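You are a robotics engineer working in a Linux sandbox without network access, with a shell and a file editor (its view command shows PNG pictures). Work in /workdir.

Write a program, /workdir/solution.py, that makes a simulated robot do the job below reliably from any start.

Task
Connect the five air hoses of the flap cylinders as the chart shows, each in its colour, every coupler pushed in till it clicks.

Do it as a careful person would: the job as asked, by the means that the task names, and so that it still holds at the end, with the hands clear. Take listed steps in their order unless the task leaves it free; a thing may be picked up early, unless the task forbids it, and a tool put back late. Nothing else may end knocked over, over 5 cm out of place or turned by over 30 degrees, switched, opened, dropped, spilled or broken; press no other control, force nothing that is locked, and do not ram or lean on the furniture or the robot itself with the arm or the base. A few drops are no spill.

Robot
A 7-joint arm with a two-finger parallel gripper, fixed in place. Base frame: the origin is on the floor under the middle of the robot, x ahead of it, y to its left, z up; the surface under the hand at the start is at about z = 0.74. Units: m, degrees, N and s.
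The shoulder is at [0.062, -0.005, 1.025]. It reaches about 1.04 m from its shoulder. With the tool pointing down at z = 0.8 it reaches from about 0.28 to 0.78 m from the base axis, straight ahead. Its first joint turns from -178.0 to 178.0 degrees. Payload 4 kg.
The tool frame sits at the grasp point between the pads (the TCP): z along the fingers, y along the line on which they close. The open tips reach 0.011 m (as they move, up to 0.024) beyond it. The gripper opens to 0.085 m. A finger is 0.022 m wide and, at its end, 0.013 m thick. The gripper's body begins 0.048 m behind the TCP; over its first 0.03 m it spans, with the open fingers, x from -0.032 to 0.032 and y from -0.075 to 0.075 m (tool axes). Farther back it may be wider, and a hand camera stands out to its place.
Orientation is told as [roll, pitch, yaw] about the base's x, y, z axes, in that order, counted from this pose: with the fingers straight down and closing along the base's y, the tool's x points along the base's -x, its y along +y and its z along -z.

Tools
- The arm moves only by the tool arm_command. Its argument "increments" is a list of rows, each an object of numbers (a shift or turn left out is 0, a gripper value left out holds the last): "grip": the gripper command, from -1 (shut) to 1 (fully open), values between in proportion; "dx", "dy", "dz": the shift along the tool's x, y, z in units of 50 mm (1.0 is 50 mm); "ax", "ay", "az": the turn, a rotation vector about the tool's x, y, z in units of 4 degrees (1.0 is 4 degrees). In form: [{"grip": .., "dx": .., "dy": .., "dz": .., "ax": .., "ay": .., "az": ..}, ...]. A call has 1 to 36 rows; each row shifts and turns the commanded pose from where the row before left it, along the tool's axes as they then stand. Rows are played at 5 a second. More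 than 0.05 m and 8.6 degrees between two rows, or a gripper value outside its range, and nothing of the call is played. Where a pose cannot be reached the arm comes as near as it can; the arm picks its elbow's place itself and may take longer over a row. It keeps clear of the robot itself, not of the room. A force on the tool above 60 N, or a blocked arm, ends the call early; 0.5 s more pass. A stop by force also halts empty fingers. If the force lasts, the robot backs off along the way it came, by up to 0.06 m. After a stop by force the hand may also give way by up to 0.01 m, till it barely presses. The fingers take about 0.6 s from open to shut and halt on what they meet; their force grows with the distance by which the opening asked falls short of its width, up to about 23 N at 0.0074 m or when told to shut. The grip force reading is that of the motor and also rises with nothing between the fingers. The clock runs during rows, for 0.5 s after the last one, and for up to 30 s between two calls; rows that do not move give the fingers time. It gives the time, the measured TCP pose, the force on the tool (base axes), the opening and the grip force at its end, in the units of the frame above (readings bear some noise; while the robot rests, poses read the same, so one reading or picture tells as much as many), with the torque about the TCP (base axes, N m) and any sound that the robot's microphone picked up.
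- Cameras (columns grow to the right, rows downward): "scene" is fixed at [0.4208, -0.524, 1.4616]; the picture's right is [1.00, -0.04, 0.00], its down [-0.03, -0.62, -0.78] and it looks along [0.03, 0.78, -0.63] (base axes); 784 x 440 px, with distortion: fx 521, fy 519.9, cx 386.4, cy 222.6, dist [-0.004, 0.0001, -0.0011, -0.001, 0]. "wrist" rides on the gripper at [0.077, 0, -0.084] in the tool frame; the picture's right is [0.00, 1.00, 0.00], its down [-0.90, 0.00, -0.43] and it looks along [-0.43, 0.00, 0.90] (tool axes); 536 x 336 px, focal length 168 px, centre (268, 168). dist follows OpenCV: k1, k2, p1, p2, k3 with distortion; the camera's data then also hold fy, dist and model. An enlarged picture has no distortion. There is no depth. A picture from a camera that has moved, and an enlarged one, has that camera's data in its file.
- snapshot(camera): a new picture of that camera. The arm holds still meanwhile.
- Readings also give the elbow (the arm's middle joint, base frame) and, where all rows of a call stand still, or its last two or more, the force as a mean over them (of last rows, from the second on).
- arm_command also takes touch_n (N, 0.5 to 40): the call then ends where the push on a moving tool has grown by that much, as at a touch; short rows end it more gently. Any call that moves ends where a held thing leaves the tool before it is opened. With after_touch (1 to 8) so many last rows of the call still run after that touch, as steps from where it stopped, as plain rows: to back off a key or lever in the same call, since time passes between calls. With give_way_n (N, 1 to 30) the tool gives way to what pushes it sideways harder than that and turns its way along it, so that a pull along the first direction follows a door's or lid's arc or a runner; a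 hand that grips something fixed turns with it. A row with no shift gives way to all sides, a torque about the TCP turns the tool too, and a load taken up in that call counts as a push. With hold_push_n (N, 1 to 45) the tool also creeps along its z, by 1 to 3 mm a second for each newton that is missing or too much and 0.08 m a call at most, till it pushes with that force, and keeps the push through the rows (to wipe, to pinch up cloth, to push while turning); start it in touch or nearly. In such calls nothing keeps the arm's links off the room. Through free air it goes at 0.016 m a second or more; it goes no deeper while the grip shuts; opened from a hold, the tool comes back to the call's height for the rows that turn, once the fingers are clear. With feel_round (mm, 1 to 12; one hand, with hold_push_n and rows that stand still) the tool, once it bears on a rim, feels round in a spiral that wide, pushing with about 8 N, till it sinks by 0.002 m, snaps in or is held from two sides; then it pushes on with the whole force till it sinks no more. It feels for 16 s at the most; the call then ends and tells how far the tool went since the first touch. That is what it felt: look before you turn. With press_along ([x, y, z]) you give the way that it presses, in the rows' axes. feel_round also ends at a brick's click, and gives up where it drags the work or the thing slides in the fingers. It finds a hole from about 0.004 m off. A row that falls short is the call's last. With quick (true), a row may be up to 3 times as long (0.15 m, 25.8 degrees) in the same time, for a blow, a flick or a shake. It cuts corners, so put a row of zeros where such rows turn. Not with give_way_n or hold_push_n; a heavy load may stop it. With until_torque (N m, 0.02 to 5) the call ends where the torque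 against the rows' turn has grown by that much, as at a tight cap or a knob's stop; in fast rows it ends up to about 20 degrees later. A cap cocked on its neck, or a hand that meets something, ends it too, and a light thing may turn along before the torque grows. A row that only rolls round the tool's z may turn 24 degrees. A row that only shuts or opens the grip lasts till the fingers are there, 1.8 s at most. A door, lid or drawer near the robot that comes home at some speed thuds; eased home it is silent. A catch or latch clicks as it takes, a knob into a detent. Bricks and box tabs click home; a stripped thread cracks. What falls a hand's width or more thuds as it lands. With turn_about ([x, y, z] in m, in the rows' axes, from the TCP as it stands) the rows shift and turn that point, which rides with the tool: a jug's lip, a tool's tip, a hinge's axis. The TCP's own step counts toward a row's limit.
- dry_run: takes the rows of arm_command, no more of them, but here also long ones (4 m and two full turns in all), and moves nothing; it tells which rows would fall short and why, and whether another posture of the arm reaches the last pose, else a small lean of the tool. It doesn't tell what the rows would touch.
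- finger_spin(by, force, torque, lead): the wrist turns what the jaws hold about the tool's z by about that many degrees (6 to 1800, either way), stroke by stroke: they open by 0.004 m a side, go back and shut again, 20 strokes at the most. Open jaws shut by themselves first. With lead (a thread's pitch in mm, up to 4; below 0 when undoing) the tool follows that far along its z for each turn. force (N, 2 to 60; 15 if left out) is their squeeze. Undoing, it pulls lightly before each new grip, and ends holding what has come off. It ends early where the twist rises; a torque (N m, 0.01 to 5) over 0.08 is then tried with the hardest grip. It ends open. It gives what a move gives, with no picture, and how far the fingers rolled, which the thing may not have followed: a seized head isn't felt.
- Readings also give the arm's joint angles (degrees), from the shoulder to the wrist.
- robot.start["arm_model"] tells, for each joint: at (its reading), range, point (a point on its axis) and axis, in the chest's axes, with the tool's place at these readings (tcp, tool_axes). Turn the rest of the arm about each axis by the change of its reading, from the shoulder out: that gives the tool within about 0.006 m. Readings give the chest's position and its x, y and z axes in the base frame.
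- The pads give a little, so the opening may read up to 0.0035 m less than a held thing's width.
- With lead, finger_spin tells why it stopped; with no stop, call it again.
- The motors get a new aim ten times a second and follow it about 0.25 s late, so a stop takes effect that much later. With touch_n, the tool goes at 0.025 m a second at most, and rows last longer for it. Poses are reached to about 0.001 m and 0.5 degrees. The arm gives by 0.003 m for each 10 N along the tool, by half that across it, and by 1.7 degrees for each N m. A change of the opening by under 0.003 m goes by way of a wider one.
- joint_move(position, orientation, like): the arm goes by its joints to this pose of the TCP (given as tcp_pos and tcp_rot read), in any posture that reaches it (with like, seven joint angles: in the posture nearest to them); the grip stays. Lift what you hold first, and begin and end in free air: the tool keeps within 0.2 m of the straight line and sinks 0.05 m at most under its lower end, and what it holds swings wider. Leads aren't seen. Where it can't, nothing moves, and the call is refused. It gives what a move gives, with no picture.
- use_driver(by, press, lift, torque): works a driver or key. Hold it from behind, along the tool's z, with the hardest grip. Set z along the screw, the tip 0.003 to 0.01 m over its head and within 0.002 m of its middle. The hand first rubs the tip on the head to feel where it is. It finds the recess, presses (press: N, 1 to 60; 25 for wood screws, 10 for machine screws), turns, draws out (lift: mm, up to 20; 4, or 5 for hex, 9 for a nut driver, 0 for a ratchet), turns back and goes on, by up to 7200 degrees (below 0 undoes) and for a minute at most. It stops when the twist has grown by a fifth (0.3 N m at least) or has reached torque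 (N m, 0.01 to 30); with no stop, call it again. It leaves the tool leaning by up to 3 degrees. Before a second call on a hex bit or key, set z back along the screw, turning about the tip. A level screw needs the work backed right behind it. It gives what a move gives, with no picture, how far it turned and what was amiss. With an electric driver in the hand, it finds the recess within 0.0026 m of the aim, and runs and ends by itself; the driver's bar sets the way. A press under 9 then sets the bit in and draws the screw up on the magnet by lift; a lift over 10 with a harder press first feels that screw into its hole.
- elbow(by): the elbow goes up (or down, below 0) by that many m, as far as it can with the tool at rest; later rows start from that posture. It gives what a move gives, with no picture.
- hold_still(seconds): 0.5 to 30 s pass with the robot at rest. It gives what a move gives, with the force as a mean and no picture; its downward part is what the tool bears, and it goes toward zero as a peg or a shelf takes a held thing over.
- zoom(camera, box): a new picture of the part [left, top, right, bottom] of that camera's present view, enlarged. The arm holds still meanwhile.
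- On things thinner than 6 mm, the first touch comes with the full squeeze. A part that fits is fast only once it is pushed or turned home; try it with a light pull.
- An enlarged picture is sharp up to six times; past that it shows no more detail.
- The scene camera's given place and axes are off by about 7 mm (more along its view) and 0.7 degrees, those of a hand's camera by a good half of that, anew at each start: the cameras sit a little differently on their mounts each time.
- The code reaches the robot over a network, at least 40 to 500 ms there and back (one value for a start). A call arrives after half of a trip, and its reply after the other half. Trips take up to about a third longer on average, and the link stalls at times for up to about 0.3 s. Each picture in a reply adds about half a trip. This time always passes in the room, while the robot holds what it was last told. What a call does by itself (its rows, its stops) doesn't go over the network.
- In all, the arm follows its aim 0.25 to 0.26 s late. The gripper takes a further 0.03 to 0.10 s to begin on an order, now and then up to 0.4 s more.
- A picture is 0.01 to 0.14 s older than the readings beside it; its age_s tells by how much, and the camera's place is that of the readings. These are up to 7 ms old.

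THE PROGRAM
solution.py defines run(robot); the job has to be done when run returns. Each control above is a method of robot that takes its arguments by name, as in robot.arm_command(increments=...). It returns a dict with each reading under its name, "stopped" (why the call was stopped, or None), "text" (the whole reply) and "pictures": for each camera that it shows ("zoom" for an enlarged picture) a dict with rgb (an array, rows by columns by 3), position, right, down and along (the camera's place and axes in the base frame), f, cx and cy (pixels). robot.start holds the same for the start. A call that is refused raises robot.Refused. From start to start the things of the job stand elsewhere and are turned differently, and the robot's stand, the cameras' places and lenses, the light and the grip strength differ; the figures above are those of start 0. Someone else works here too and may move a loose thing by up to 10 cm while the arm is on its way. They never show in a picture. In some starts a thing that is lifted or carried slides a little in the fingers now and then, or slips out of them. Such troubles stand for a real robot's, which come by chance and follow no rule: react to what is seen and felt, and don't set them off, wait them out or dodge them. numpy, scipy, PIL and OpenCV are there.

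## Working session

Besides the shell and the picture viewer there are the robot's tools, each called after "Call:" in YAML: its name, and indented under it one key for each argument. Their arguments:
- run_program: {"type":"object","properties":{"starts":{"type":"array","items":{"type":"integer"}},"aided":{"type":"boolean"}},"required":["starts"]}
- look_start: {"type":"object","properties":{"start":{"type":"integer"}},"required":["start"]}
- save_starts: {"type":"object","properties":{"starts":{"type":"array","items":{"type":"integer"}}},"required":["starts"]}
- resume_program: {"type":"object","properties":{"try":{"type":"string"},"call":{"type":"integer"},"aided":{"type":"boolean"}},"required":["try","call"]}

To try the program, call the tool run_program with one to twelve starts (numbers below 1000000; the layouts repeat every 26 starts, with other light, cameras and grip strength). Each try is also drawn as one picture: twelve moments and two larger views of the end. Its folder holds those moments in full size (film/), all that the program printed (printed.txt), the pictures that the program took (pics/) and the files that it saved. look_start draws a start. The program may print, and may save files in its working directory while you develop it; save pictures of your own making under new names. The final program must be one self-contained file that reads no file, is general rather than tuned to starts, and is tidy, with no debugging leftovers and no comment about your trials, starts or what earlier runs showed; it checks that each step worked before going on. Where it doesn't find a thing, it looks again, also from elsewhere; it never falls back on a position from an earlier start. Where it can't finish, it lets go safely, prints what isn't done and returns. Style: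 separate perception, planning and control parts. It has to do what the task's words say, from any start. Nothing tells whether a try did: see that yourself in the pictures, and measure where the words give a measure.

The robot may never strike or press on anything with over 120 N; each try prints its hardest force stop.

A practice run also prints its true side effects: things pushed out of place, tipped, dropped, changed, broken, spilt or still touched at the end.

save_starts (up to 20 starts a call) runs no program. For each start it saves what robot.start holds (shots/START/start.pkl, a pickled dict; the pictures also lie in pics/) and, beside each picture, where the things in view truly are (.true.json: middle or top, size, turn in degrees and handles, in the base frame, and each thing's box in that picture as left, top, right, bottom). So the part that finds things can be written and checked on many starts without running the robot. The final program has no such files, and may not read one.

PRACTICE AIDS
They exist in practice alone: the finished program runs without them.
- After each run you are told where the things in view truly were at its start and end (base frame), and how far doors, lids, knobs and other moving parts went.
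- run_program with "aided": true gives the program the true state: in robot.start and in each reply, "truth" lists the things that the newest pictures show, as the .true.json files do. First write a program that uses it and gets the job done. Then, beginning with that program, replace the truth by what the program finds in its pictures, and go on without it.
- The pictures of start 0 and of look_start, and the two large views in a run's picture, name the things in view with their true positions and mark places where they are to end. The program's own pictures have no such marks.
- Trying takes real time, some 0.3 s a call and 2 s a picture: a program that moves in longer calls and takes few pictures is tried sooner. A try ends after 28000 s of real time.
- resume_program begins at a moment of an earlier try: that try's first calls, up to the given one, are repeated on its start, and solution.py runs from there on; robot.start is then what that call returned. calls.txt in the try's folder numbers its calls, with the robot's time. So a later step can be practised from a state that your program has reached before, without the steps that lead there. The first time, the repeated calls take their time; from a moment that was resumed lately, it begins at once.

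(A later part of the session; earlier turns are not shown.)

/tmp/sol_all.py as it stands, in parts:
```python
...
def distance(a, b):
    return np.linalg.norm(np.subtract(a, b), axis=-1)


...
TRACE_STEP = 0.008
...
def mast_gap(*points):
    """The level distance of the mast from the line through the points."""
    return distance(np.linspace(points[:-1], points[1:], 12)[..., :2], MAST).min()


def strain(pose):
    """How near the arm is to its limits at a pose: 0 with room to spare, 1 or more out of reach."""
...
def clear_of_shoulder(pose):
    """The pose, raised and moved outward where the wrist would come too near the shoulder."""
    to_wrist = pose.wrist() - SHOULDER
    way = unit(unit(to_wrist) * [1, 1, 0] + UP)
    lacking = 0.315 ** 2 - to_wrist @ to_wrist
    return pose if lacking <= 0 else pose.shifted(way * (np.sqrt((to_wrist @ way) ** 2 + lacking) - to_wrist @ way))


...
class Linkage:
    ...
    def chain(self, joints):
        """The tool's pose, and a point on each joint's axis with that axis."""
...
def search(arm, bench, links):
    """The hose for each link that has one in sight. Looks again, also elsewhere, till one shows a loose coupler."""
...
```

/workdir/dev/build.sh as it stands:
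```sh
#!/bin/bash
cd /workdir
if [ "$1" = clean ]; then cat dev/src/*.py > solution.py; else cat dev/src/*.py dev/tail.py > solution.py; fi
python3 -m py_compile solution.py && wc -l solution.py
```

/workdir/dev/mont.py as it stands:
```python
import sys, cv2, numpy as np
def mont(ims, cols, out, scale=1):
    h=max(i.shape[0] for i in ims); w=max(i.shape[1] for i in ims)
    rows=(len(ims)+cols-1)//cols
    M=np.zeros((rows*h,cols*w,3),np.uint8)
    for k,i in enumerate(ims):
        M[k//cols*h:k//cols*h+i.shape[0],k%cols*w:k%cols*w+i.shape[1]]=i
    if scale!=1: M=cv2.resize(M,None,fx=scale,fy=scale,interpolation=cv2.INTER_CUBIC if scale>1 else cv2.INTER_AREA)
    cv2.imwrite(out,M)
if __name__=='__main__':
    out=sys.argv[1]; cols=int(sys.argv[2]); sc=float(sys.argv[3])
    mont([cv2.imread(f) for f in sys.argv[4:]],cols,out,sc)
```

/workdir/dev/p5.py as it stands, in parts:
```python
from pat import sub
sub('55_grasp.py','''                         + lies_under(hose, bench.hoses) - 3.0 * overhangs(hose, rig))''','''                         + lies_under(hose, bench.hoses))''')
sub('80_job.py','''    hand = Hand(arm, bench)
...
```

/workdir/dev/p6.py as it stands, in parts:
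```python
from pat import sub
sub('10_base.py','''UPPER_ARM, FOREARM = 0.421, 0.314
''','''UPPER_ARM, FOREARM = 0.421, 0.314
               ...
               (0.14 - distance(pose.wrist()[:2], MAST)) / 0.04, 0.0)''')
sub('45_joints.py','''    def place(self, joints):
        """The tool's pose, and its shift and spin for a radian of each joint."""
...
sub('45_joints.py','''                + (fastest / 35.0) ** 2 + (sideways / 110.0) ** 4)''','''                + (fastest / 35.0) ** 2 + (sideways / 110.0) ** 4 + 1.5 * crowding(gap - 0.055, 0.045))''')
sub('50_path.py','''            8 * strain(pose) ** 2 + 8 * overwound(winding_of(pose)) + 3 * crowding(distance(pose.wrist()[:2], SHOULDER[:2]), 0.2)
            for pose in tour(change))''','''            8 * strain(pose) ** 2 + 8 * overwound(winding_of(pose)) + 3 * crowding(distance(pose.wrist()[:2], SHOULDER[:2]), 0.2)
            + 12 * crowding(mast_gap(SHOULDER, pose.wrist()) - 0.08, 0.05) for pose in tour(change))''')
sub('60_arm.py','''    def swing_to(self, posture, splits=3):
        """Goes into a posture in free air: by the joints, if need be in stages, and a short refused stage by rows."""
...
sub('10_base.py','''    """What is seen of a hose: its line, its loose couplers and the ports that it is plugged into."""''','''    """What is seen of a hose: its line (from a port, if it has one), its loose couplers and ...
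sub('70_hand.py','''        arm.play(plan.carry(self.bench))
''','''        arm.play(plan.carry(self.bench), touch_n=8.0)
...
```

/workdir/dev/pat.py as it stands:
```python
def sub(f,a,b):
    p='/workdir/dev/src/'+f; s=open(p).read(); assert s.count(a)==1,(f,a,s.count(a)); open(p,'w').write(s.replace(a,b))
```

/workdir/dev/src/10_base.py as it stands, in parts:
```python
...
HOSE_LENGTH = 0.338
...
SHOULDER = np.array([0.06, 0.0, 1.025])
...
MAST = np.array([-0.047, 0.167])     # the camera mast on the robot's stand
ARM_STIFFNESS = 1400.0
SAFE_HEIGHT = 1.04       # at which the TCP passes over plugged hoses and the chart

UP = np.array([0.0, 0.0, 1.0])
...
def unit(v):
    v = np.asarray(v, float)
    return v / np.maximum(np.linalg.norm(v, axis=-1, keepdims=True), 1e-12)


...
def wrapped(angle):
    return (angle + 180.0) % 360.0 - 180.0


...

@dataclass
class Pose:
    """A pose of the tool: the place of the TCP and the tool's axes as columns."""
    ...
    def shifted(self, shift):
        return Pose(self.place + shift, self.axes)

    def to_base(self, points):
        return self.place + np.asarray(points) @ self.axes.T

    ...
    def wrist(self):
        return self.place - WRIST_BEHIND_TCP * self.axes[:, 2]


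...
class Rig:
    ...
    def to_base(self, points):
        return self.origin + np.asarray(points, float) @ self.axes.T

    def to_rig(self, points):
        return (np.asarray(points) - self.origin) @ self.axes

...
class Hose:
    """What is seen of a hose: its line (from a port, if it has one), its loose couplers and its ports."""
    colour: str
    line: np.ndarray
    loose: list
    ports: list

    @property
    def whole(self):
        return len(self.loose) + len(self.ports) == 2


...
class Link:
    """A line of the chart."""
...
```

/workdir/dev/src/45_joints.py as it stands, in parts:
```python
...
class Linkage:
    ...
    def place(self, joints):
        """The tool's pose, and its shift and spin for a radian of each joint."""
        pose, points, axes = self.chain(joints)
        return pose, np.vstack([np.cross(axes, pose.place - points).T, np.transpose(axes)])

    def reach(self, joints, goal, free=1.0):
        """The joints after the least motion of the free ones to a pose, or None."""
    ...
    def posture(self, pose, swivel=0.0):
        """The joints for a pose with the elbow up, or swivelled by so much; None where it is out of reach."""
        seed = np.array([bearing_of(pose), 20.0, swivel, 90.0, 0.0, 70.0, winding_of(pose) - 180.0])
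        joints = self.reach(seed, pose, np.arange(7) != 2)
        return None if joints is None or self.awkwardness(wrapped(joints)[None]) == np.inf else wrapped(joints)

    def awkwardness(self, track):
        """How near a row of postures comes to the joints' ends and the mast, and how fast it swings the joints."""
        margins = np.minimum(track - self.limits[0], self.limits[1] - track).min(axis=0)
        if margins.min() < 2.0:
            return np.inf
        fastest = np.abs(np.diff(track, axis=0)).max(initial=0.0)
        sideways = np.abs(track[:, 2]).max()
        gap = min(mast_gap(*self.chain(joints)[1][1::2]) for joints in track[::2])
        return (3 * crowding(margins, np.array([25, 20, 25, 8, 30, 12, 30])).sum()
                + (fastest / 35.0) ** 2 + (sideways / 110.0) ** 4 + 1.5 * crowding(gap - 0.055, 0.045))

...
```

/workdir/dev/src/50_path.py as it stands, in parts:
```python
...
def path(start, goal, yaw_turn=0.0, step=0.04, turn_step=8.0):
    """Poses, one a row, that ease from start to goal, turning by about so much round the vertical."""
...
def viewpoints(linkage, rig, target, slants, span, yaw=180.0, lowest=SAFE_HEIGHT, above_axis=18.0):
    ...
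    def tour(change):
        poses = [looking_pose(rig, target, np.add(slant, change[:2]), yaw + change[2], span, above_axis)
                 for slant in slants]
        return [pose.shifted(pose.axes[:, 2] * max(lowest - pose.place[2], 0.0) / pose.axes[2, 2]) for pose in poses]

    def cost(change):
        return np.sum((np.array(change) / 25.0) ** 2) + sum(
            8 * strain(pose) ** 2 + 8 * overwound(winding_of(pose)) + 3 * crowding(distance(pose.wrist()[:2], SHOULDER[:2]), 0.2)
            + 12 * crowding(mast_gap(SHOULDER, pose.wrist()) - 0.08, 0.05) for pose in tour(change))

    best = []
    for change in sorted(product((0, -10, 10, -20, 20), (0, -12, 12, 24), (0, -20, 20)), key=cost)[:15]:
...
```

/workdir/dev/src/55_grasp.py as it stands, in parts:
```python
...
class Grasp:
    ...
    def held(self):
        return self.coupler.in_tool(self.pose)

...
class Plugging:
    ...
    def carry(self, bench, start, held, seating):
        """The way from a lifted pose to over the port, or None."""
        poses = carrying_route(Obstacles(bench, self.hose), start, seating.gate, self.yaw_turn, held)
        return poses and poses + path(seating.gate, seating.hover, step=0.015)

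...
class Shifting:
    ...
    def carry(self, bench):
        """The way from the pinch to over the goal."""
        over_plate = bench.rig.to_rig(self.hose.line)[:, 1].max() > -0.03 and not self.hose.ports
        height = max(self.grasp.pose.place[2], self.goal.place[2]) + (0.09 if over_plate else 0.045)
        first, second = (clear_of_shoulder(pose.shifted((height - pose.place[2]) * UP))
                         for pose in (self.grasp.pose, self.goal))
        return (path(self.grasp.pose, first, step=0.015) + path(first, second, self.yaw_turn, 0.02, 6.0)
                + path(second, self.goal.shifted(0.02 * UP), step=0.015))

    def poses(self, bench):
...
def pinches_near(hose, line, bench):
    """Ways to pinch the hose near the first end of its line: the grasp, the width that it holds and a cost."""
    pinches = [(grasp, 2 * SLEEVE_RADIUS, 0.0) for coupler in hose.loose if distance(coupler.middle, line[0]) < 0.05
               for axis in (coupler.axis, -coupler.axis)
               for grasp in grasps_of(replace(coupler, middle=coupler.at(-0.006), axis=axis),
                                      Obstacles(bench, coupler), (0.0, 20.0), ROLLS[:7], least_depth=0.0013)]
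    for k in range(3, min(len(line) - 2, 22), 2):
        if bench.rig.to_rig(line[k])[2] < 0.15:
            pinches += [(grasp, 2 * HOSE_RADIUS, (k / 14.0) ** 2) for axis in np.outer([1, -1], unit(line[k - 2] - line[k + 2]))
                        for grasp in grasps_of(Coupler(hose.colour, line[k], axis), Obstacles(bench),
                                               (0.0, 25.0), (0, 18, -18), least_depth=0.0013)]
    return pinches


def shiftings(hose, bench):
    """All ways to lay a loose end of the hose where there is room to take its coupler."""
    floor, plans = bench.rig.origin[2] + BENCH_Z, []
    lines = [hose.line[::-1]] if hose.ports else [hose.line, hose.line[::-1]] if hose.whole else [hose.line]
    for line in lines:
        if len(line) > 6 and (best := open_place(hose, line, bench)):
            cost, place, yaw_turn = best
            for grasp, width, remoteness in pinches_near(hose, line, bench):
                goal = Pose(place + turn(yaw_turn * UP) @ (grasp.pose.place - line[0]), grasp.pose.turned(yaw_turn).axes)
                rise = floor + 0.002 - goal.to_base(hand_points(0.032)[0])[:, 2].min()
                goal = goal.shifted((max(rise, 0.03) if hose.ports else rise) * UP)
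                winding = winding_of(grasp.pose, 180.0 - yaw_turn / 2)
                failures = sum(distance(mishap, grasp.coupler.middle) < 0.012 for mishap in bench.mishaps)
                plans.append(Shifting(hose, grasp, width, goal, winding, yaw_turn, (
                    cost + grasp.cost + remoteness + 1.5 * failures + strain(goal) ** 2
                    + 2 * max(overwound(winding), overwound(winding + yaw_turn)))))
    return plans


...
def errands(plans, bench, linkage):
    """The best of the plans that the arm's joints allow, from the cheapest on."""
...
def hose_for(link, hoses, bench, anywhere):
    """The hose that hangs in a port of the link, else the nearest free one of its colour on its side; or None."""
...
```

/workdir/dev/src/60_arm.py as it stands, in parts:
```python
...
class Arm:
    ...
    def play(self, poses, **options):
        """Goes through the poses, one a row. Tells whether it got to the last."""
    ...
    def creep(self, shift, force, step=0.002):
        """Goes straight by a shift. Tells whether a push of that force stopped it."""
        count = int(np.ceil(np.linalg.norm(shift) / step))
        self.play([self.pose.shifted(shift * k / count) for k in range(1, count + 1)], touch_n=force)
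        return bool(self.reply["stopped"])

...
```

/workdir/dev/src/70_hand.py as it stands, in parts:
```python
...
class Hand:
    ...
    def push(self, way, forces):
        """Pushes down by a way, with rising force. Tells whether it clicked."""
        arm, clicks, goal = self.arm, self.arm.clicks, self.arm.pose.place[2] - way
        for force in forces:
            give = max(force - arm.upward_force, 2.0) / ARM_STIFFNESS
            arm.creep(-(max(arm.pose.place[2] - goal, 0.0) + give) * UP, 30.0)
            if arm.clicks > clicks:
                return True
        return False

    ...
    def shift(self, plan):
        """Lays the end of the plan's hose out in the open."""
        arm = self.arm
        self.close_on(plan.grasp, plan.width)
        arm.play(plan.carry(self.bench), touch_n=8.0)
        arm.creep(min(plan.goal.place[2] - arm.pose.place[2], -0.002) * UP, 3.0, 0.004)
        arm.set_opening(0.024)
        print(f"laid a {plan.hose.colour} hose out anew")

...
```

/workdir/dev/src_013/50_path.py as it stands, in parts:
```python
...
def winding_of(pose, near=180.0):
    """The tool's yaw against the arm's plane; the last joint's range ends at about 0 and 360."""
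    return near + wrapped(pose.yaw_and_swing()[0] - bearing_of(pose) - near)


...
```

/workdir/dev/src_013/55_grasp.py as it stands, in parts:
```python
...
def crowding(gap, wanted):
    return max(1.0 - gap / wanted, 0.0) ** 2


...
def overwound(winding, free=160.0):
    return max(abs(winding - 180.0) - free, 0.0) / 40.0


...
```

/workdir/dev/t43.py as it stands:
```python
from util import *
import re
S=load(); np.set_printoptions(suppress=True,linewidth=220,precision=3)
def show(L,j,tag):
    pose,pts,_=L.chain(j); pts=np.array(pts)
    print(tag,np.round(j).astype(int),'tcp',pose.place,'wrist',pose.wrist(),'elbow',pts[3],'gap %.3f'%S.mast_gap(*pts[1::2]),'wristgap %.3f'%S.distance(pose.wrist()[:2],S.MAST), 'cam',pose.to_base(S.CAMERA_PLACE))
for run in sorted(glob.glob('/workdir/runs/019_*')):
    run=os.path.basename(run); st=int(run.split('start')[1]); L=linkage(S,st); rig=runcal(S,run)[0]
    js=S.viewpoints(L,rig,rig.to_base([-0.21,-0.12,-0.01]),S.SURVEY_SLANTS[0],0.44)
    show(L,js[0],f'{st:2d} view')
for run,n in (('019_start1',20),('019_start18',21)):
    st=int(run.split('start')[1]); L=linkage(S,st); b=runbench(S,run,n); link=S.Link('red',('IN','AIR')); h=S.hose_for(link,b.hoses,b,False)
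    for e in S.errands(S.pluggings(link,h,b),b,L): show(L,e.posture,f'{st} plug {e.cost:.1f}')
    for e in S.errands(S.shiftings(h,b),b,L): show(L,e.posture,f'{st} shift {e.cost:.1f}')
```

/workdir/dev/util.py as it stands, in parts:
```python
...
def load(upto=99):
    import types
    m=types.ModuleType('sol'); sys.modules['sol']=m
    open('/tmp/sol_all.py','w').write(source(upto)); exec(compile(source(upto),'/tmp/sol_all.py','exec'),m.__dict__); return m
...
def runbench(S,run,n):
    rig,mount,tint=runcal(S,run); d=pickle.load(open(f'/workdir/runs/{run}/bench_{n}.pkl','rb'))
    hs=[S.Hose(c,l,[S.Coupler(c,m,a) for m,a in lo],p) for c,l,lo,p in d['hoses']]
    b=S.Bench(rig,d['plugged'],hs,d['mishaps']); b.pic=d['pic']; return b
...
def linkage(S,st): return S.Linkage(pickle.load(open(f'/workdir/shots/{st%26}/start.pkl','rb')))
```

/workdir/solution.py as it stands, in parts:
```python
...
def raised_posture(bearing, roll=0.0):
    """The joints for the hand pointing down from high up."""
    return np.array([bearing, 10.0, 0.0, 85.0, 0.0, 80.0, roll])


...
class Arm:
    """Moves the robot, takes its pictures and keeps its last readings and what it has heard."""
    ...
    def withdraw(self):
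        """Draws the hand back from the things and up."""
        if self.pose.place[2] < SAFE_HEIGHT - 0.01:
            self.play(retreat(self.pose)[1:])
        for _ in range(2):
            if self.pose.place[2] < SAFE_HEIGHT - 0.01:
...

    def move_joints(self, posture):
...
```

```bash
cd /workdir && python3 - <<'E'
import glob,re,ast,numpy as np
rows=[]
for f in sorted(glob.glob('runs/01[89]_*/log.txt')):
    seq=[]
    for l in open(f,errors='ignore'):
        if "'touch_n': 30.0" in l:
            F=ast.literal_eval(re.search(r' F (\[.*?\])',l).group(1)); rot=ast.literal_eval(re.findall(r'(\[[-0-9., ]+\])',l)[1]); seq.append((np.hypot(F[0],F[1]),F[2],rot[1]))
        elif ' push cpu' in l:
            rows.append((f[5:16],seq,'True' in l)); seq=[]
from collections import Counter
print(Counter((len(s),ok) for _,s,ok in rows))
print('lateral at first', np.percentile([s[0][0] for _,s,_ in rows],[50,90,97,100]))
for n,s,ok in rows:
    if len(s)>1 or s[0][0]>7: print(n,ok,[(round(a),round(b),c) for a,b,c in s])
E
```

```text
Counter({(1, True): 237, (2, True): 4, (3, False): 2, (3, True): 1})
lateral at first [ 3.55807161  5.6565987   6.71057783 10.9402925 ]
018_start2/ True [(3, 19, -47.0), (3, 15, -47.0)]
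018_start3/ True [(8, 17, -46.0)]
018_start3/ True [(1, 17, -55.0), (3, 20, -56.0), (7, 21, -55.0)]
018_start5/ False [(2, 12, -48.0), (2, 23, -48.0), (2, 24, -48.0)]
018_start6/ True [(7, 14, -46.0)]
018_start7/ True [(5, 17, -47.0), (6, 20, -47.0)]
019_start1/ True [(8, 20, -45.0)]
019_start13 True [(2, 13, -44.0), (2, 13, -44.0)]
019_start13 True [(4, 12, -47.0), (5, 14, -47.0)]
019_start18 False [(11, 20, -52.0), (15, 26, -52.0), (15, 31, -52.0)]
019_start19 True [(8, 18, -46.0)]
019_start9/ True [(9, 16, -44.0)]
```

```bash
cd /workdir/dev && cat > t44.py <<'E'
from util import *
import re,ast
S=load(); np.set_printoptions(suppress=True,linewidth=220,precision=3)
out=[]
for d in sorted(glob.glob('/workdir/runs/01[489]_*')):
    st=int(d.split('start')[1]); L=linkage(S,st)
    for l in open(d+'/log.txt',errors='ignore'):
        if (m:=re.search(r' j (\[.*?\])',l)):
            j=np.array(ast.literal_eval(m.group(1)))
            if j[0]<60: continue
            pose,pts,_=L.chain(j); pts=np.array(pts)
            out.append(('joint_move' in l, S.distance(pts[3][:2],S.MAST), S.mast_gap(*pts[1::2]), d[-12:], j, pts[3]))
for jm in (True,False):
    print('joint_move' if jm else 'rows')
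    for o in sorted([o for o in out if o[0]==jm],key=lambda o:o[1])[:14]: print('  %.3f %.3f'%o[1:3],*o[3:])
E
python3 t44.py
```

```text
joint_move
  0.078 0.013 /018_start17 [122.  40.  96. 100. 128. -64.  -9.] [-0.075  0.24   1.343]
  0.093 0.093 s/014_start4 [  99.   20.   23.   81.    2.   93. -114.] [0.043 0.145 1.419]
  0.093 0.093 s/014_start1 [  98.   21.   21.   79.    7.   90. -104.] [0.044 0.152 1.417]
  0.093 0.093 s/014_start1 [  98.   21.   22.   80.    7.   89. -104.] [0.044 0.152 1.417]
  0.093 0.093 s/014_start4 [ 100.   19.   23.   82.    3.   93. -117.] [0.042 0.138 1.422]
  0.095 0.095 /019_start18 [ 103.   17.   34.   92.   11.   60. -127.] [0.038 0.125 1.426]
  0.095 0.095 s/014_start1 [  96.   23.   20.   77.    7.   90. -101.] [0.048 0.166 1.411]
  0.096 0.096 s/014_start1 [  96.   22.   18.   78.    8.   89. -104.] [0.049 0.159 1.414]
  0.096 0.096 s/014_start1 [  96.   22.   19.   77.    8.   90. -102.] [0.049 0.159 1.414]
  0.096 0.096 s/014_start1 [  96.   22.   19.   78.    7.   90. -103.] [0.049 0.159 1.414]
  0.096 0.096 s/014_start1 [  96.   22.   20.   78.    7.   89. -103.] [0.049 0.159 1.414]
  0.096 0.096 s/014_start1 [  96.   22.   20.   77.    7.   90. -101.] [0.049 0.159 1.414]
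  0.096 0.096 s/014_start1 [ 96.  22.  21.  79.   7.  90. -99.] [0.049 0.159 1.414]
  0.097 0.097 s/014_start4 [ 100.   18.   27.   92.    8.   90. -135.] [0.043 0.132 1.424]
rows
  0.074 0.066 /014_start18 [ 106.   31.   73.   88.  -27.   66. -140.] [0.008 0.216 1.382]
  0.083 0.008 /018_start17 [124.  41.  91. 103. 107. -50. -16.] [-0.087  0.24   1.338]
  0.090 0.090 /019_start18 [  99.   22.   57.   96.  -27.   45. -168.] [0.043 0.162 1.413]
  0.091 0.059 /018_start19 [142.  37.  37.  74.  22.  87. -62.] [-0.138  0.163  1.358]
  0.093 0.087 /018_start19 [152.  27.  35.  86.  25.  84. -76.] [-0.109  0.097  1.398]
  0.095 0.095 /019_start18 [ 103.   17.   34.   92.   11.   60. -127.] [0.038 0.125 1.426]
  0.096 0.096 /018_start19 [  96.   22.   17.   77.    1.   88. -108.] [0.049 0.159 1.414]
  0.097 0.097 /018_start19 [ 100.   18.   26.   88.   11.   79. -122.] [0.043 0.132 1.424]
  0.097 0.097 /018_start19 [ 100.   18.   26.   88.   11.   79. -122.] [0.043 0.132 1.424]
  0.097 0.097 s/014_start4 [ 100.   18.   34.   94.    7.   90. -135.] [0.043 0.132 1.424]
  0.097 0.097 /014_start18 [  97.   21.   56.   96.  -26.   45. -168.] [0.049 0.156 1.416]
  0.098 0.098 /014_start13 [95. 24.  4. 83. 23. 50. 92.] [0.05  0.171 1.409]
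  0.098 0.098 s/018_start7 [  98.   19.   32.   87.   10.   71. -104.] [0.047 0.139 1.422]
  0.098 0.093 s/018_start6 [ 104.   16.   27.   88.    8.   88. -127.] [0.037 0.117 1.429]
```

```bash
cd /workdir && cat dev/src/*.py > solution.py && cat >> solution.py <<'E'


def run(robot):
    arm = Arm(robot); arm.withdraw()
    out = open("log.txt", "w")
    def attempt(j):
        j = np.array(j, float)
        arm.move_joints(raised_posture(30.0, j[6] * 0.8))
        ok = arm.move_joints(j)
        pose, pts, _ = arm.linkage.chain(j)
        print(j.astype(int).tolist(), "ok" if ok else "REFUSED", np.round(arm.reply["joint angles"]).astype(int).tolist() if ok else "", "gap %.3f" % mast_gap(*pts[1::2]), file=out, flush=True)
    for j7, j6 in ((-147, 87), (-100, 87), (30, 87), (-147, 60), (30, 60)):
        for j1 in (70, 88, 96, 104, 115, 130):
            attempt([j1, 19, 0, 84, 12, j6, j7])
    print("finished")
E
```

```text
(no output)
```

Call:
run_program:
  starts: [1,17]
  aided: true

```text
start 1: the program ran to its end; ended at 125 s after 60 calls; force stops 0; side effects: none; picture: runs/020_start1/film.png
truly, at the start (base frame, m): air hose middle [0.119, 0.478, 0.744]; hose coupler middle [-0.006, 0.621, 0.747], turned 46.0 degrees; hose coupler middle [0.237, 0.33, 0.747], turned -145.0 degrees; air hose middle [0.194, 0.533, 0.744]; hose coupler middle [0.091, 0.691, 0.747], turned -150.0 degrees; hose coupler middle [0.275, 0.362, 0.747], turned -160.0 degrees; air hose middle [0.286, 0.454, 0.746]; hose coupler middle [0.119, 0.537, 0.747], turned -103.0 degrees; hose coupler middle [0.423, 0.327, 0.747], turned 37.0 degrees; air hose middle [0.511, 0.164, 0.744]; hose coupler middle [0.379, 0.3, 0.747], turned 50.0 degrees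; hose coupler middle [0.637, 0.022, 0.747], turned -141.0 degrees; air hose middle [0.436, 0.109, 0.744]; hose coupler middle [0.289, 0.229, 0.747], turned 51.0 degrees; hose coupler middle [0.577, -0.018, 0.747], turned -132.0 degrees
truly, at the end (base frame, m): air hose middle [0.119, 0.478, 0.744]; hose coupler middle [-0.006, 0.621, 0.747], turned 46.0 degrees; hose coupler middle [0.237, 0.33, 0.747], turned -145.0 degrees; air hose middle [0.194, 0.533, 0.744]; hose coupler middle [0.091, 0.691, 0.747], turned -150.0 degrees; hose coupler middle [0.275, 0.362, 0.747], turned -160.0 degrees; air hose middle [0.286, 0.454, 0.746]; hose coupler middle [0.119, 0.537, 0.747], turned -103.0 degrees; hose coupler middle [0.423, 0.327, 0.747], turned 37.0 degrees; air hose middle [0.511, 0.164, 0.744]; hose coupler middle [0.379, 0.3, 0.747], turned 50.0 degrees; hose coupler middle [0.637, 0.022, 0.747], turned -141.0 degrees; air hose middle [0.436, 0.109, 0.744]; hose coupler middle [0.289, 0.229, 0.747], turned 51.0 degrees; hose coupler middle [0.577, -0.018, 0.747], turned -132.0 degrees
finished

start 17: the program ran to its end; ended at 113 s after 60 calls; force stops 0; side effects: none; picture: runs/020_start17/film.png
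truly, at the start (base frame, m): air hose middle [0.243, 0.225, 0.744]; hose coupler middle [0.101, 0.349, 0.747], turned 53.0 degrees; hose coupler middle [0.379, 0.092, 0.747], turned -135.0 degrees; air hose middle [0.419, 0.264, 0.744]; hose coupler middle [0.283, 0.396, 0.747], turned 89.0 degrees; hose coupler middle [0.549, 0.126, 0.747], turned -152.0 degrees; air hose middle [0.302, 0.336, 0.744]; hose coupler middle [0.19, 0.489, 0.747], turned 42.0 degrees; hose coupler middle [0.408, 0.179, 0.747], turned -152.0 degrees; air hose middle [0.638, 0.02, 0.744]; hose coupler middle [0.489, 0.137, 0.747], turned 141.0 degrees; hose coupler middle [0.786, -0.1, 0.747], turned -134.0 degrees; air hose middle [0.62, -0.035, 0.744]; hose coupler middle [0.466, 0.075, 0.747], turned 51.0 degrees; hose coupler middle [0.784, -0.131, 0.747], turned -114.0 degrees
truly, at the end (base frame, m): air hose middle [0.243, 0.225, 0.744]; hose coupler middle [0.101, 0.349, 0.747], turned 53.0 degrees; hose coupler middle [0.379, 0.092, 0.747], turned -135.0 degrees; air hose middle [0.419, 0.264, 0.744]; hose coupler middle [0.283, 0.396, 0.747], turned 89.0 degrees; hose coupler middle [0.549, 0.126, 0.747], turned -152.0 degrees; air hose middle [0.302, 0.336, 0.744]; hose coupler middle [0.19, 0.489, 0.747], turned 42.0 degrees; hose coupler middle [0.408, 0.179, 0.747], turned -152.0 degrees; air hose middle [0.638, 0.02, 0.744]; hose coupler middle [0.489, 0.137, 0.747], turned 141.0 degrees; hose coupler middle [0.786, -0.1, 0.747], turned -134.0 degrees; air hose middle [0.62, -0.035, 0.744]; hose coupler middle [0.466, 0.075, 0.747], turned 51.0 degrees; hose coupler middle [0.784, -0.131, 0.747], turned -114.0 degrees
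finished
```

```bash
cd /workdir && paste -d'|' <(cat runs/020_start1/log.txt) <(cut -d']' -f2- runs/020_start17/log.txt); dev/build.sh
```

```text
[70, 19, 0, 84, 12, 87, -147] ok [69, 19, -2, 84, 13, 87, -148] gap 0.163| ok [69, 19, -1, 84, 12, 87, -147] gap 0.163
[88, 19, 0, 84, 12, 87, -147] ok [88, 19, 0, 84, 12, 87, -147] gap 0.117| ok [87, 19, -1, 84, 12, 87, -148] gap 0.117
[96, 19, 0, 84, 12, 87, -147] REFUSED  gap 0.094| REFUSED  gap 0.094
[104, 19, 0, 84, 12, 87, -147] REFUSED  gap 0.068| REFUSED  gap 0.068
[115, 19, 0, 84, 12, 87, -147] REFUSED  gap 0.031| REFUSED  gap 0.031
[130, 19, 0, 84, 12, 87, -147] REFUSED  gap 0.022| REFUSED  gap 0.022
[70, 19, 0, 84, 12, 87, -100] ok [68, 19, -3, 84, 13, 87, -101] gap 0.163| ok [69, 19, -2, 84, 12, 87, -100] gap 0.163
[88, 19, 0, 84, 12, 87, -100] ok [87, 19, -2, 84, 13, 87, -101] gap 0.117| ok [87, 19, -2, 84, 12, 87, -101] gap 0.117
[96, 19, 0, 84, 12, 87, -100] REFUSED  gap 0.094| REFUSED  gap 0.094
[104, 19, 0, 84, 12, 87, -100] REFUSED  gap 0.068| REFUSED  gap 0.068
[115, 19, 0, 84, 12, 87, -100] REFUSED  gap 0.031| REFUSED  gap 0.031
[130, 19, 0, 84, 12, 87, -100] REFUSED  gap 0.022| REFUSED  gap 0.022
[70, 19, 0, 84, 12, 87, 30] ok [68, 19, -3, 84, 13, 87, 29] gap 0.163| ok [68, 19, -2, 84, 13, 87, 29] gap 0.163
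[88, 19, 0, 84, 12, 87, 30] ok [85, 19, -4, 84, 13, 87, 29] gap 0.117| ok [87, 19, -2, 84, 13, 87, 29] gap 0.117
[96, 19, 0, 84, 12, 87, 30] ok [94, 19, -2, 84, 12, 87, 30] gap 0.094| ok [93, 19, -4, 84, 13, 87, 29] gap 0.094
[104, 19, 0, 84, 12, 87, 30] REFUSED  gap 0.068| REFUSED  gap 0.068
[115, 19, 0, 84, 12, 87, 30] REFUSED  gap 0.031| REFUSED  gap 0.031
[130, 19, 0, 84, 12, 87, 30] REFUSED  gap 0.022| REFUSED  gap 0.022
[70, 19, 0, 84, 12, 60, -147] ok [70, 19, 0, 84, 12, 60, -147] gap 0.163| ok [69, 19, -2, 84, 13, 61, -148] gap 0.163
[88, 19, 0, 84, 12, 60, -147] ok [86, 19, -2, 84, 13, 60, -148] gap 0.117| ok [88, 19, 0, 84, 12, 60, -147] gap 0.117
[96, 19, 0, 84, 12, 60, -147] REFUSED  gap 0.094| REFUSED  gap 0.094
[104, 19, 0, 84, 12, 60, -147] REFUSED  gap 0.068| REFUSED  gap 0.068
[115, 19, 0, 84, 12, 60, -147] REFUSED  gap 0.031| REFUSED  gap 0.031
[130, 19, 0, 84, 12, 60, -147] REFUSED  gap 0.022| REFUSED  gap 0.022
[70, 19, 0, 84, 12, 60, 30] ok [69, 19, -2, 84, 13, 60, 30] gap 0.163| ok [68, 19, -3, 84, 14, 60, 29] gap 0.163
[88, 19, 0, 84, 12, 60, 30] ok [89, 19, 1, 84, 12, 60, 30] gap 0.117| ok [89, 19, 1, 84, 12, 60, 30] gap 0.117
[96, 19, 0, 84, 12, 60, 30] ok [94, 19, -2, 84, 13, 60, 29] gap 0.094| ok [94, 19, -3, 84, 13, 60, 29] gap 0.094
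[104, 19, 0, 84, 12, 60, 30] REFUSED  gap 0.068| REFUSED  gap 0.068
[115, 19, 0, 84, 12, 60, 30] REFUSED  gap 0.031| REFUSED  gap 0.031
[130, 19, 0, 84, 12, 60, 30] REFUSED  gap 0.022| REFUSED  gap 0.022
2123 solution.py
```

```bash
cd /workdir/dev && cp -r src /workdir/dev/src_019 && python3 - <<'E'
from pat import sub
sub('45_joints.py','''        joints = self.reach(seed, pose, np.arange(7) != 2)
        return None if joints is None or self.awkwardness(wrapped(joints)[None]) == np.inf else wrapped(joints)
''','''        joints = self.reach(seed, pose, np.arange(7) != 2)
        if joints is None or distance(self.chain(joints)[1][3][:2], MAST) < 0.105:
            return None
        return wrapped(joints) if self.awkwardness(wrapped(joints)[None]) < np.inf else None
''')
sub('45_joints.py','''        gap = min(mast_gap(*self.chain(joints)[1][1::2]) for joints in track[::2])
''','''        gap = min(mast_gap(*points[1::2], pose.place) for pose, points, _ in map(self.chain, track[::2]))
''')
sub('50_path.py','''        return np.sum((np.array(change) / 25.0) ** 2) + sum(
            8 * strain(pose) ** 2 + 8 * overwound(winding_of(pose)) + 3 * crowding(distance(pose.wrist()[:2], SHOULDER[:2]), 0.2)
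            + 12 * crowding(mast_gap(SHOULDER, pose.wrist()) - 0.08, 0.05) for pose in tour(change))
''','''        return np.sum((np.array(change) / 25.0) ** 2) + sum(
            8 * strain(pose) ** 2 + 8 * overwound(winding_of(pose))
            + 3 * crowding(distance(pose.wrist()[:2], SHOULDER[:2]), 0.2)
            + 12 * crowding(mast_gap(SHOULDER, pose.wrist(), pose.place) - 0.08, 0.05) for pose in tour(change))
''')
sub('10_base.py','''ARM_STIFFNESS = 1400.0
''','''ARM_STIFFNESS, SIDE_STIFFNESS = 1400.0, 5000.0
''')
sub('60_arm.py','''    @property
    def upward_force(self):
        return self.reply["force"][2]
''','''    @property
    def force(self):
        return np.array(self.reply["force"])
''')
sub('70_hand.py','''        """Pushes down by a way, with rising force. Tells whether it clicked."""
        arm, clicks, goal = self.arm, self.arm.clicks, self.arm.pose.place[2] - way
        for force in forces:
            give = max(force - arm.upward_force, 2.0) / ARM_STIFFNESS
            arm.creep(-(max(arm.pose.place[2] - goal, 0.0) + give) * UP, 30.0)
''','''        """Pushes down by a way, with rising force, and eases what presses sideways. Tells whether it clicked."""
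        arm, clicks, goal = self.arm, self.arm.clicks, self.arm.pose.place[2] - way
        for force in forces:
            give = max(force - arm.force[2], 2.0) / ARM_STIFFNESS
            ease = arm.force * [1, 1, 0] / SIDE_STIFFNESS * (np.linalg.norm(arm.force[:2]) > 4.0)
            arm.creep(ease - (max(arm.pose.place[2] - goal, 0.0) + give) * UP, 30.0)
''')
sub('70_hand.py','''        arm.play(plan.carry(self.bench), touch_n=8.0)
''','''        carry = plan.carry(self.bench)
        arm.play(carry[:1])
        arm.play(carry[1:], touch_n=8.0)
''')
sub('55_grasp.py','''        over_plate = bench.rig.to_rig(self.hose.line)[:, 1].max() > -0.03 and not self.hose.ports
        height = max(self.grasp.pose.place[2], self.goal.place[2]) + (0.09 if over_plate else 0.045)
        first, second = (clear_of_shoulder(pose.shifted((height - pose.place[2]) * UP))
                         for pose in (self.grasp.pose, self.goal))
        return (path(self.grasp.pose, first, step=0.015) + path(first, second, self.yaw_turn, 0.02, 6.0)
                + path(second, self.goal.shifted(0.02 * UP), step=0.015))
''','''        over_plate = bench.rig.to_rig(self.hose.line[-8 * len(self.hose.ports):])[:, 1].max() > -0.03
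        height = max(self.grasp.pose.place[2], self.goal.place[2]) + (0.09 if over_plate else 0.045)
        first, second = (clear_of_shoulder(pose.shifted((height - pose.place[2]) * UP))
                         for pose in (self.grasp.pose, self.goal))
        poses = (path(self.grasp.pose, first, step=0.015) + path(first, second, self.yaw_turn, 0.02, 6.0)
                 + path(second, self.goal.shifted(0.02 * UP), step=0.015))
        return [leashed(pose, self.grasp, self.hose) for pose in poses]
''')
sub('55_grasp.py','''@dataclass
class Shifting:''','''def leashed(pose, grasp, hose):
    """The pose, drawn toward the port of a pinched hose where that would be taut."""
    if not hose.ports:
        return pose
    root, pinch = hose.line[0], grasp.coupler.middle
    leash = max(0.8 * TRACE_STEP * distance(hose.line, pinch).argmin(), distance(pinch, root))
    away = pose.to_base(grasp.held.middle) - root
    return pose.shifted(unit(away) * min(leash - np.linalg.norm(away), 0.0))


@dataclass
class Shifting:''')
sub('55_grasp.py','''    for k in range(3, min(len(line) - 2, 22), 2):
''','''    for k in range(3, min(len(line) - 14, 30) if hose.ports else min(len(line) - 2, 22), 2):
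''')
sub('55_grasp.py','''    lines = [hose.line[::-1]] if hose.ports else [hose.line, hose.line[::-1]] if hose.whole else [hose.line]
    for line in lines:
''','''    full = hose.whole or TRACE_STEP * len(hose.line) > HOSE_LENGTH - 0.02
    for line in [hose.line[::-1]] if hose.ports else [hose.line, hose.line[::-1]] if full else [hose.line]:
''')
sub('55_grasp.py','''                goal = goal.shifted((max(rise, 0.03) if hose.ports else rise) * UP)
''','''                goal = leashed(goal.shifted((max(rise, 0.03) if hose.ports else rise) * UP), grasp, hose)
''')
sub('55_grasp.py','''(0.0, 25.0), (0, 18, -18), least_depth=0.0013)]''','''(0.0, 25.0, 45.0), (0, 18, -18), least_depth=0.0013)]''')
E
cat > t45.py <<'E'
from util import *
S=load(); np.set_printoptions(suppress=True,linewidth=220,precision=3)
run='019_start23'; L=linkage(S,23); link=S.Link('red',('IN','AIR'))
for n in (21,40,57,95,119,142,423):
    b=runbench(S,run,n); h=S.hose_for(link,b.hoses,b,False); ps=S.shiftings(h,b); es=S.errands(ps,b,L); print(n,len(ps))
    for e in es[:3]:
        p=e.plan; R=b.rig.to_rig
        print('  ',R(p.grasp.coupler.middle),'k',S.distance(h.line,p.grasp.coupler.middle).argmin(),'lean',p.grasp.lean,'to',R(p.goal.to_base(p.grasp.held.middle)),'turn %.0f cost %.1f %.1f'%(p.yaw_turn,p.cost,e.cost))
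    if n==142 and es: print(np.array([R(q.to_base(es[0].plan.grasp.held.middle)) for q in es[0].plan.carry(b)])[::3])
E
python3 t45.py; python3 t43.py
```

```text
21 290
   [-0.28  -0.012  0.005] k 35 lean 25.0 to [-0.196 -0.151 -0.029] turn -29 cost 1.0 1.0
   [-0.292 -0.022  0.005] k 33 lean 0.0 to [-0.211 -0.153 -0.029] turn -29 cost 1.1 1.2
   [-0.292 -0.022  0.005] k 33 lean 45.0 to [-0.211 -0.153 -0.029] turn -29 cost 1.1 3.3
40 281
   [-0.507 -0.106 -0.04 ] k 3 lean 25.0 to [-0.4   -0.148 -0.039] turn 19 cost 4.4 4.4
   [-0.507 -0.106 -0.04 ] k 3 lean 0.0 to [-0.4   -0.148 -0.039] turn 19 cost 4.4 4.5
   [-0.491 -0.104 -0.039] k 5 lean 45.0 to [-0.386 -0.14  -0.038] turn 19 cost 4.5 4.5
57 248
   [-0.2    0.027 -0.003] k 37 lean 45.0 to [-0.155 -0.159 -0.038] turn -39 cost 1.5 1.5
   [-0.247 -0.016  0.002] k 29 lean 25.0 to [-0.218 -0.163 -0.032] turn -39 cost 1.9 2.0
   [-0.259 -0.025  0.003] k 27 lean 25.0 to [-0.234 -0.163 -0.031] turn -39 cost 2.2 2.3
95 41
   [0.022 0.112 0.121] k 23 lean 45.0 to [-0.117 -0.041  0.07 ] turn 119 cost 7.1 7.2
   [-0.005  0.157  0.085] k 31 lean 45.0 to [-0.143 -0.086  0.035] turn 119 cost 7.2 7.5
   [0.01  0.135 0.103] k 27 lean 45.0 to [-0.131 -0.063  0.053] turn 119 cost 7.6 8.3
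119 35
   [0.044 0.094 0.118] k 23 lean 45.0 to [ 0.09  -0.108  0.078] turn -112 cost 5.7 5.7
   [0.045 0.066 0.132] k 19 lean 25.0 to [ 0.065 -0.094  0.087] turn -112 cost 6.5 6.5
   [0.037 0.052 0.132] k 17 lean 25.0 to [ 0.059 -0.086  0.088] turn -112 cost 6.9 7.0
142 23
   [0.038 0.087 0.116] k 21 lean 45.0 to [ 0.068 -0.095  0.102] turn -121 cost 7.5 7.6
   [0.037 0.073 0.125] k 19 lean 45.0 to [ 0.056 -0.083  0.105] turn -121 cost 7.6 7.6
   [0.032 0.058 0.128] k 17 lean 45.0 to [ 0.047 -0.074  0.109] turn -121 cost 8.1 8.6
[[ 0.038  0.087  0.123]
 [ 0.033  0.074  0.143]
 [ 0.027  0.061  0.152]
 [ 0.029  0.052  0.156]
 [ 0.033  0.036  0.161]
 [ 0.037  0.017  0.163]
 [ 0.041 -0.002  0.163]
 [ 0.043 -0.022  0.161]
 [ 0.044 -0.039  0.156]
 [ 0.044 -0.055  0.15 ]
 [ 0.045 -0.063  0.145]
 [ 0.054 -0.075  0.133]
 [ 0.063 -0.088  0.116]]
423 24
   [0.036 0.074 0.123] k 19 lean 45.0 to [ 0.085 -0.05   0.107] turn -95 cost 5.6 5.6
   [0.031 0.059 0.126] k 17 lean 45.0 to [ 0.072 -0.045  0.109] turn -95 cost 6.2 6.2
   [0.024 0.045 0.124] k 15 lean 45.0 to [ 0.062 -0.038  0.108] turn -95 cost 6.6 7.4
 1 view [101   0   0 103  23  71 -41] tcp [0.104 0.364 1.096] wrist [-0.001  0.298  1.38 ] elbow [ 0.066 -0.002  1.445] gap 0.074 wristgap 0.139 cam [0.101 0.414 1.198]
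13 view [101   1   0 111  36  57 -51] tcp [0.139 0.395 1.066] wrist [0.002 0.294 1.324] elbow [0.063 0.011 1.445] gap 0.075 wristgap 0.136 cam [0.123 0.432 1.172]
15 view [ 88  -1   0 103  21  66 -28] tcp [0.175 0.364 1.096] wrist [0.071 0.297 1.38 ] elbow [ 0.065 -0.01   1.445] gap 0.116 wristgap 0.176 cam [0.173 0.413 1.199]
17 view [ 69 -26   0 120  15  67  -5] tcp [0.21  0.187 1.096] wrist [0.106 0.121 1.38 ] elbow [-0.003 -0.174  1.403] gap 0.160 wristgap 0.160 cam [0.208 0.237 1.199]
18 view [ 95  -4   0 117  35  54 -45] tcp [0.175 0.36  1.064] wrist [0.037 0.259 1.323] elbow [ 0.068 -0.029  1.444] gap 0.094 wristgap 0.125 cam [0.158 0.397 1.171]
19 view [101  -1   0 103  23  71 -41] tcp [0.104 0.363 1.096] wrist [-0.     0.297  1.38 ] elbow [ 0.066 -0.003  1.446] gap 0.074 wristgap 0.138 cam [0.102 0.413 1.199]
22 view [ 86  -3   0 106  23  65 -48] tcp [0.193 0.341 1.091] wrist [0.077 0.283 1.372] elbow [ 0.064 -0.023  1.445] gap 0.119 wristgap 0.169 cam [0.208 0.378 1.198]
23 view [ 85 -20   0 128  31  53 -33] tcp [0.209 0.254 1.064] wrist [0.072 0.153 1.323] elbow [ 0.052 -0.145  1.42 ] gap 0.120 wristgap 0.120 cam [0.193 0.291 1.171]
24 view [ 97 -16   0 115  22  72 -36] tcp [0.139 0.258 1.096] wrist [0.034 0.191 1.38 ] elbow [ 0.08  -0.116  1.429] gap 0.085 wristgap 0.085 cam [0.137 0.307 1.199]
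25 view [ 97 -16   0 115  22  72 -36] tcp [0.139 0.257 1.096] wrist [0.034 0.191 1.379] elbow [ 0.08  -0.116  1.428] gap 0.085 wristgap 0.085 cam [0.137 0.307 1.198]
 4 view [101  -1   0 103  23  71 -41] tcp [0.105 0.364 1.096] wrist [-0.     0.297  1.38 ] elbow [ 0.066 -0.003  1.446] gap 0.074 wristgap 0.139 cam [0.102 0.413 1.199]
 9 view [ 85 -20   0 128  31  53 -32] tcp [0.21  0.254 1.065] wrist [0.073 0.154 1.323] elbow [ 0.052 -0.145  1.42 ] gap 0.121 wristgap 0.121 cam [0.194 0.291 1.171]
1 plug 4.4 [ 69  17   0  94 -26  51  71] tcp [0.145 0.525 1.043] wrist [0.208 0.39  1.314] elbow [0.109 0.114 1.427] gap 0.165 wristgap 0.339 cam [0.12  0.541 1.153]
1 plug 4.4 [  73   22  -35   84   23   90 -158] tcp [0.08  0.393 1.055] wrist [0.01  0.438 1.353] elbow [0.113 0.147 1.416] gap 0.145 wristgap 0.277 cam [0.11  0.349 1.155]
1 plug 4.6 [  73   22  -35   84   23   90 -158] tcp [0.08  0.393 1.055] wrist [0.01  0.438 1.353] elbow [0.113 0.147 1.416] gap 0.145 wristgap 0.277 cam [0.11  0.349 1.155]
1 plug 5.3 [  73   22  -35   84   23   90 -158] tcp [0.08  0.393 1.055] wrist [0.01  0.438 1.353] elbow [0.113 0.147 1.416] gap 0.145 wristgap 0.277 cam [0.11  0.349 1.155]
1 shift 0.5 [  63   12    0   90    0   81 -114] tcp [0.231 0.343 1.063] wrist [0.237 0.354 1.372] elbow [0.104 0.076 1.436] gap 0.176 wristgap 0.340 cam [0.281 0.286 1.148]
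1 shift 0.5 [62 12  0 90  0 81 67] tcp [0.237 0.336 1.063] wrist [0.244 0.35  1.372] elbow [0.106 0.075 1.436] gap 0.178 wristgap 0.344 cam [0.191 0.399 1.145]
1 shift 0.6 [ 73  25 -35  79  19  61  20] tcp [0.005 0.565 1.068] wrist [0.015 0.458 1.359] elbow [0.117 0.165 1.408] gap 0.154 wristgap 0.298 cam [-0.041  0.591  1.169]
1 shift 1.6 [  73   26  -35   78   19   60 -159] tcp [-0.     0.571  1.067] wrist [0.014 0.463 1.357] elbow [0.117 0.17  1.406] gap 0.156 wristgap 0.302 cam [0.053 0.488 1.123]
18 plug 3.3 [  77   21    0   82   13   84 -146] tcp [0.222 0.39  1.048] wrist [0.164 0.442 1.347] elbow [0.1   0.143 1.418] gap 0.148 wristgap 0.347 cam [0.234 0.335 1.147]
18 plug 3.6 [  77   21    0   82   13   84 -146] tcp [0.222 0.39  1.048] wrist [0.164 0.442 1.347] elbow [0.1   0.143 1.418] gap 0.148 wristgap 0.347 cam [0.234 0.335 1.147]
18 plug 3.7 [  77   21    0   82   13   84 -146] tcp [0.222 0.39  1.048] wrist [0.164 0.442 1.347] elbow [0.1   0.143 1.418] gap 0.148 wristgap 0.347 cam [0.234 0.335 1.147]
18 shift 0.3 [82 22  0 81  0 60 61] tcp [0.139 0.546 1.043] wrist [0.127 0.461 1.34 ] elbow [0.089 0.158 1.414] gap 0.136 wristgap 0.342 cam [0.075 0.568 1.134]
18 shift 0.3 [  82   23    0   81    0   60 -120] tcp [0.133 0.551 1.042] wrist [0.121 0.465 1.339] elbow [0.087 0.161 1.413] gap 0.134 wristgap 0.342 cam [0.19  0.482 1.112]
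18 shift 0.3 [  88   23    0   78    8   64 -124] tcp [0.117 0.549 1.056] wrist [0.075 0.47  1.352] elbow [0.071 0.162 1.413] gap 0.118 wristgap 0.327 cam [0.17  0.485 1.134]
```

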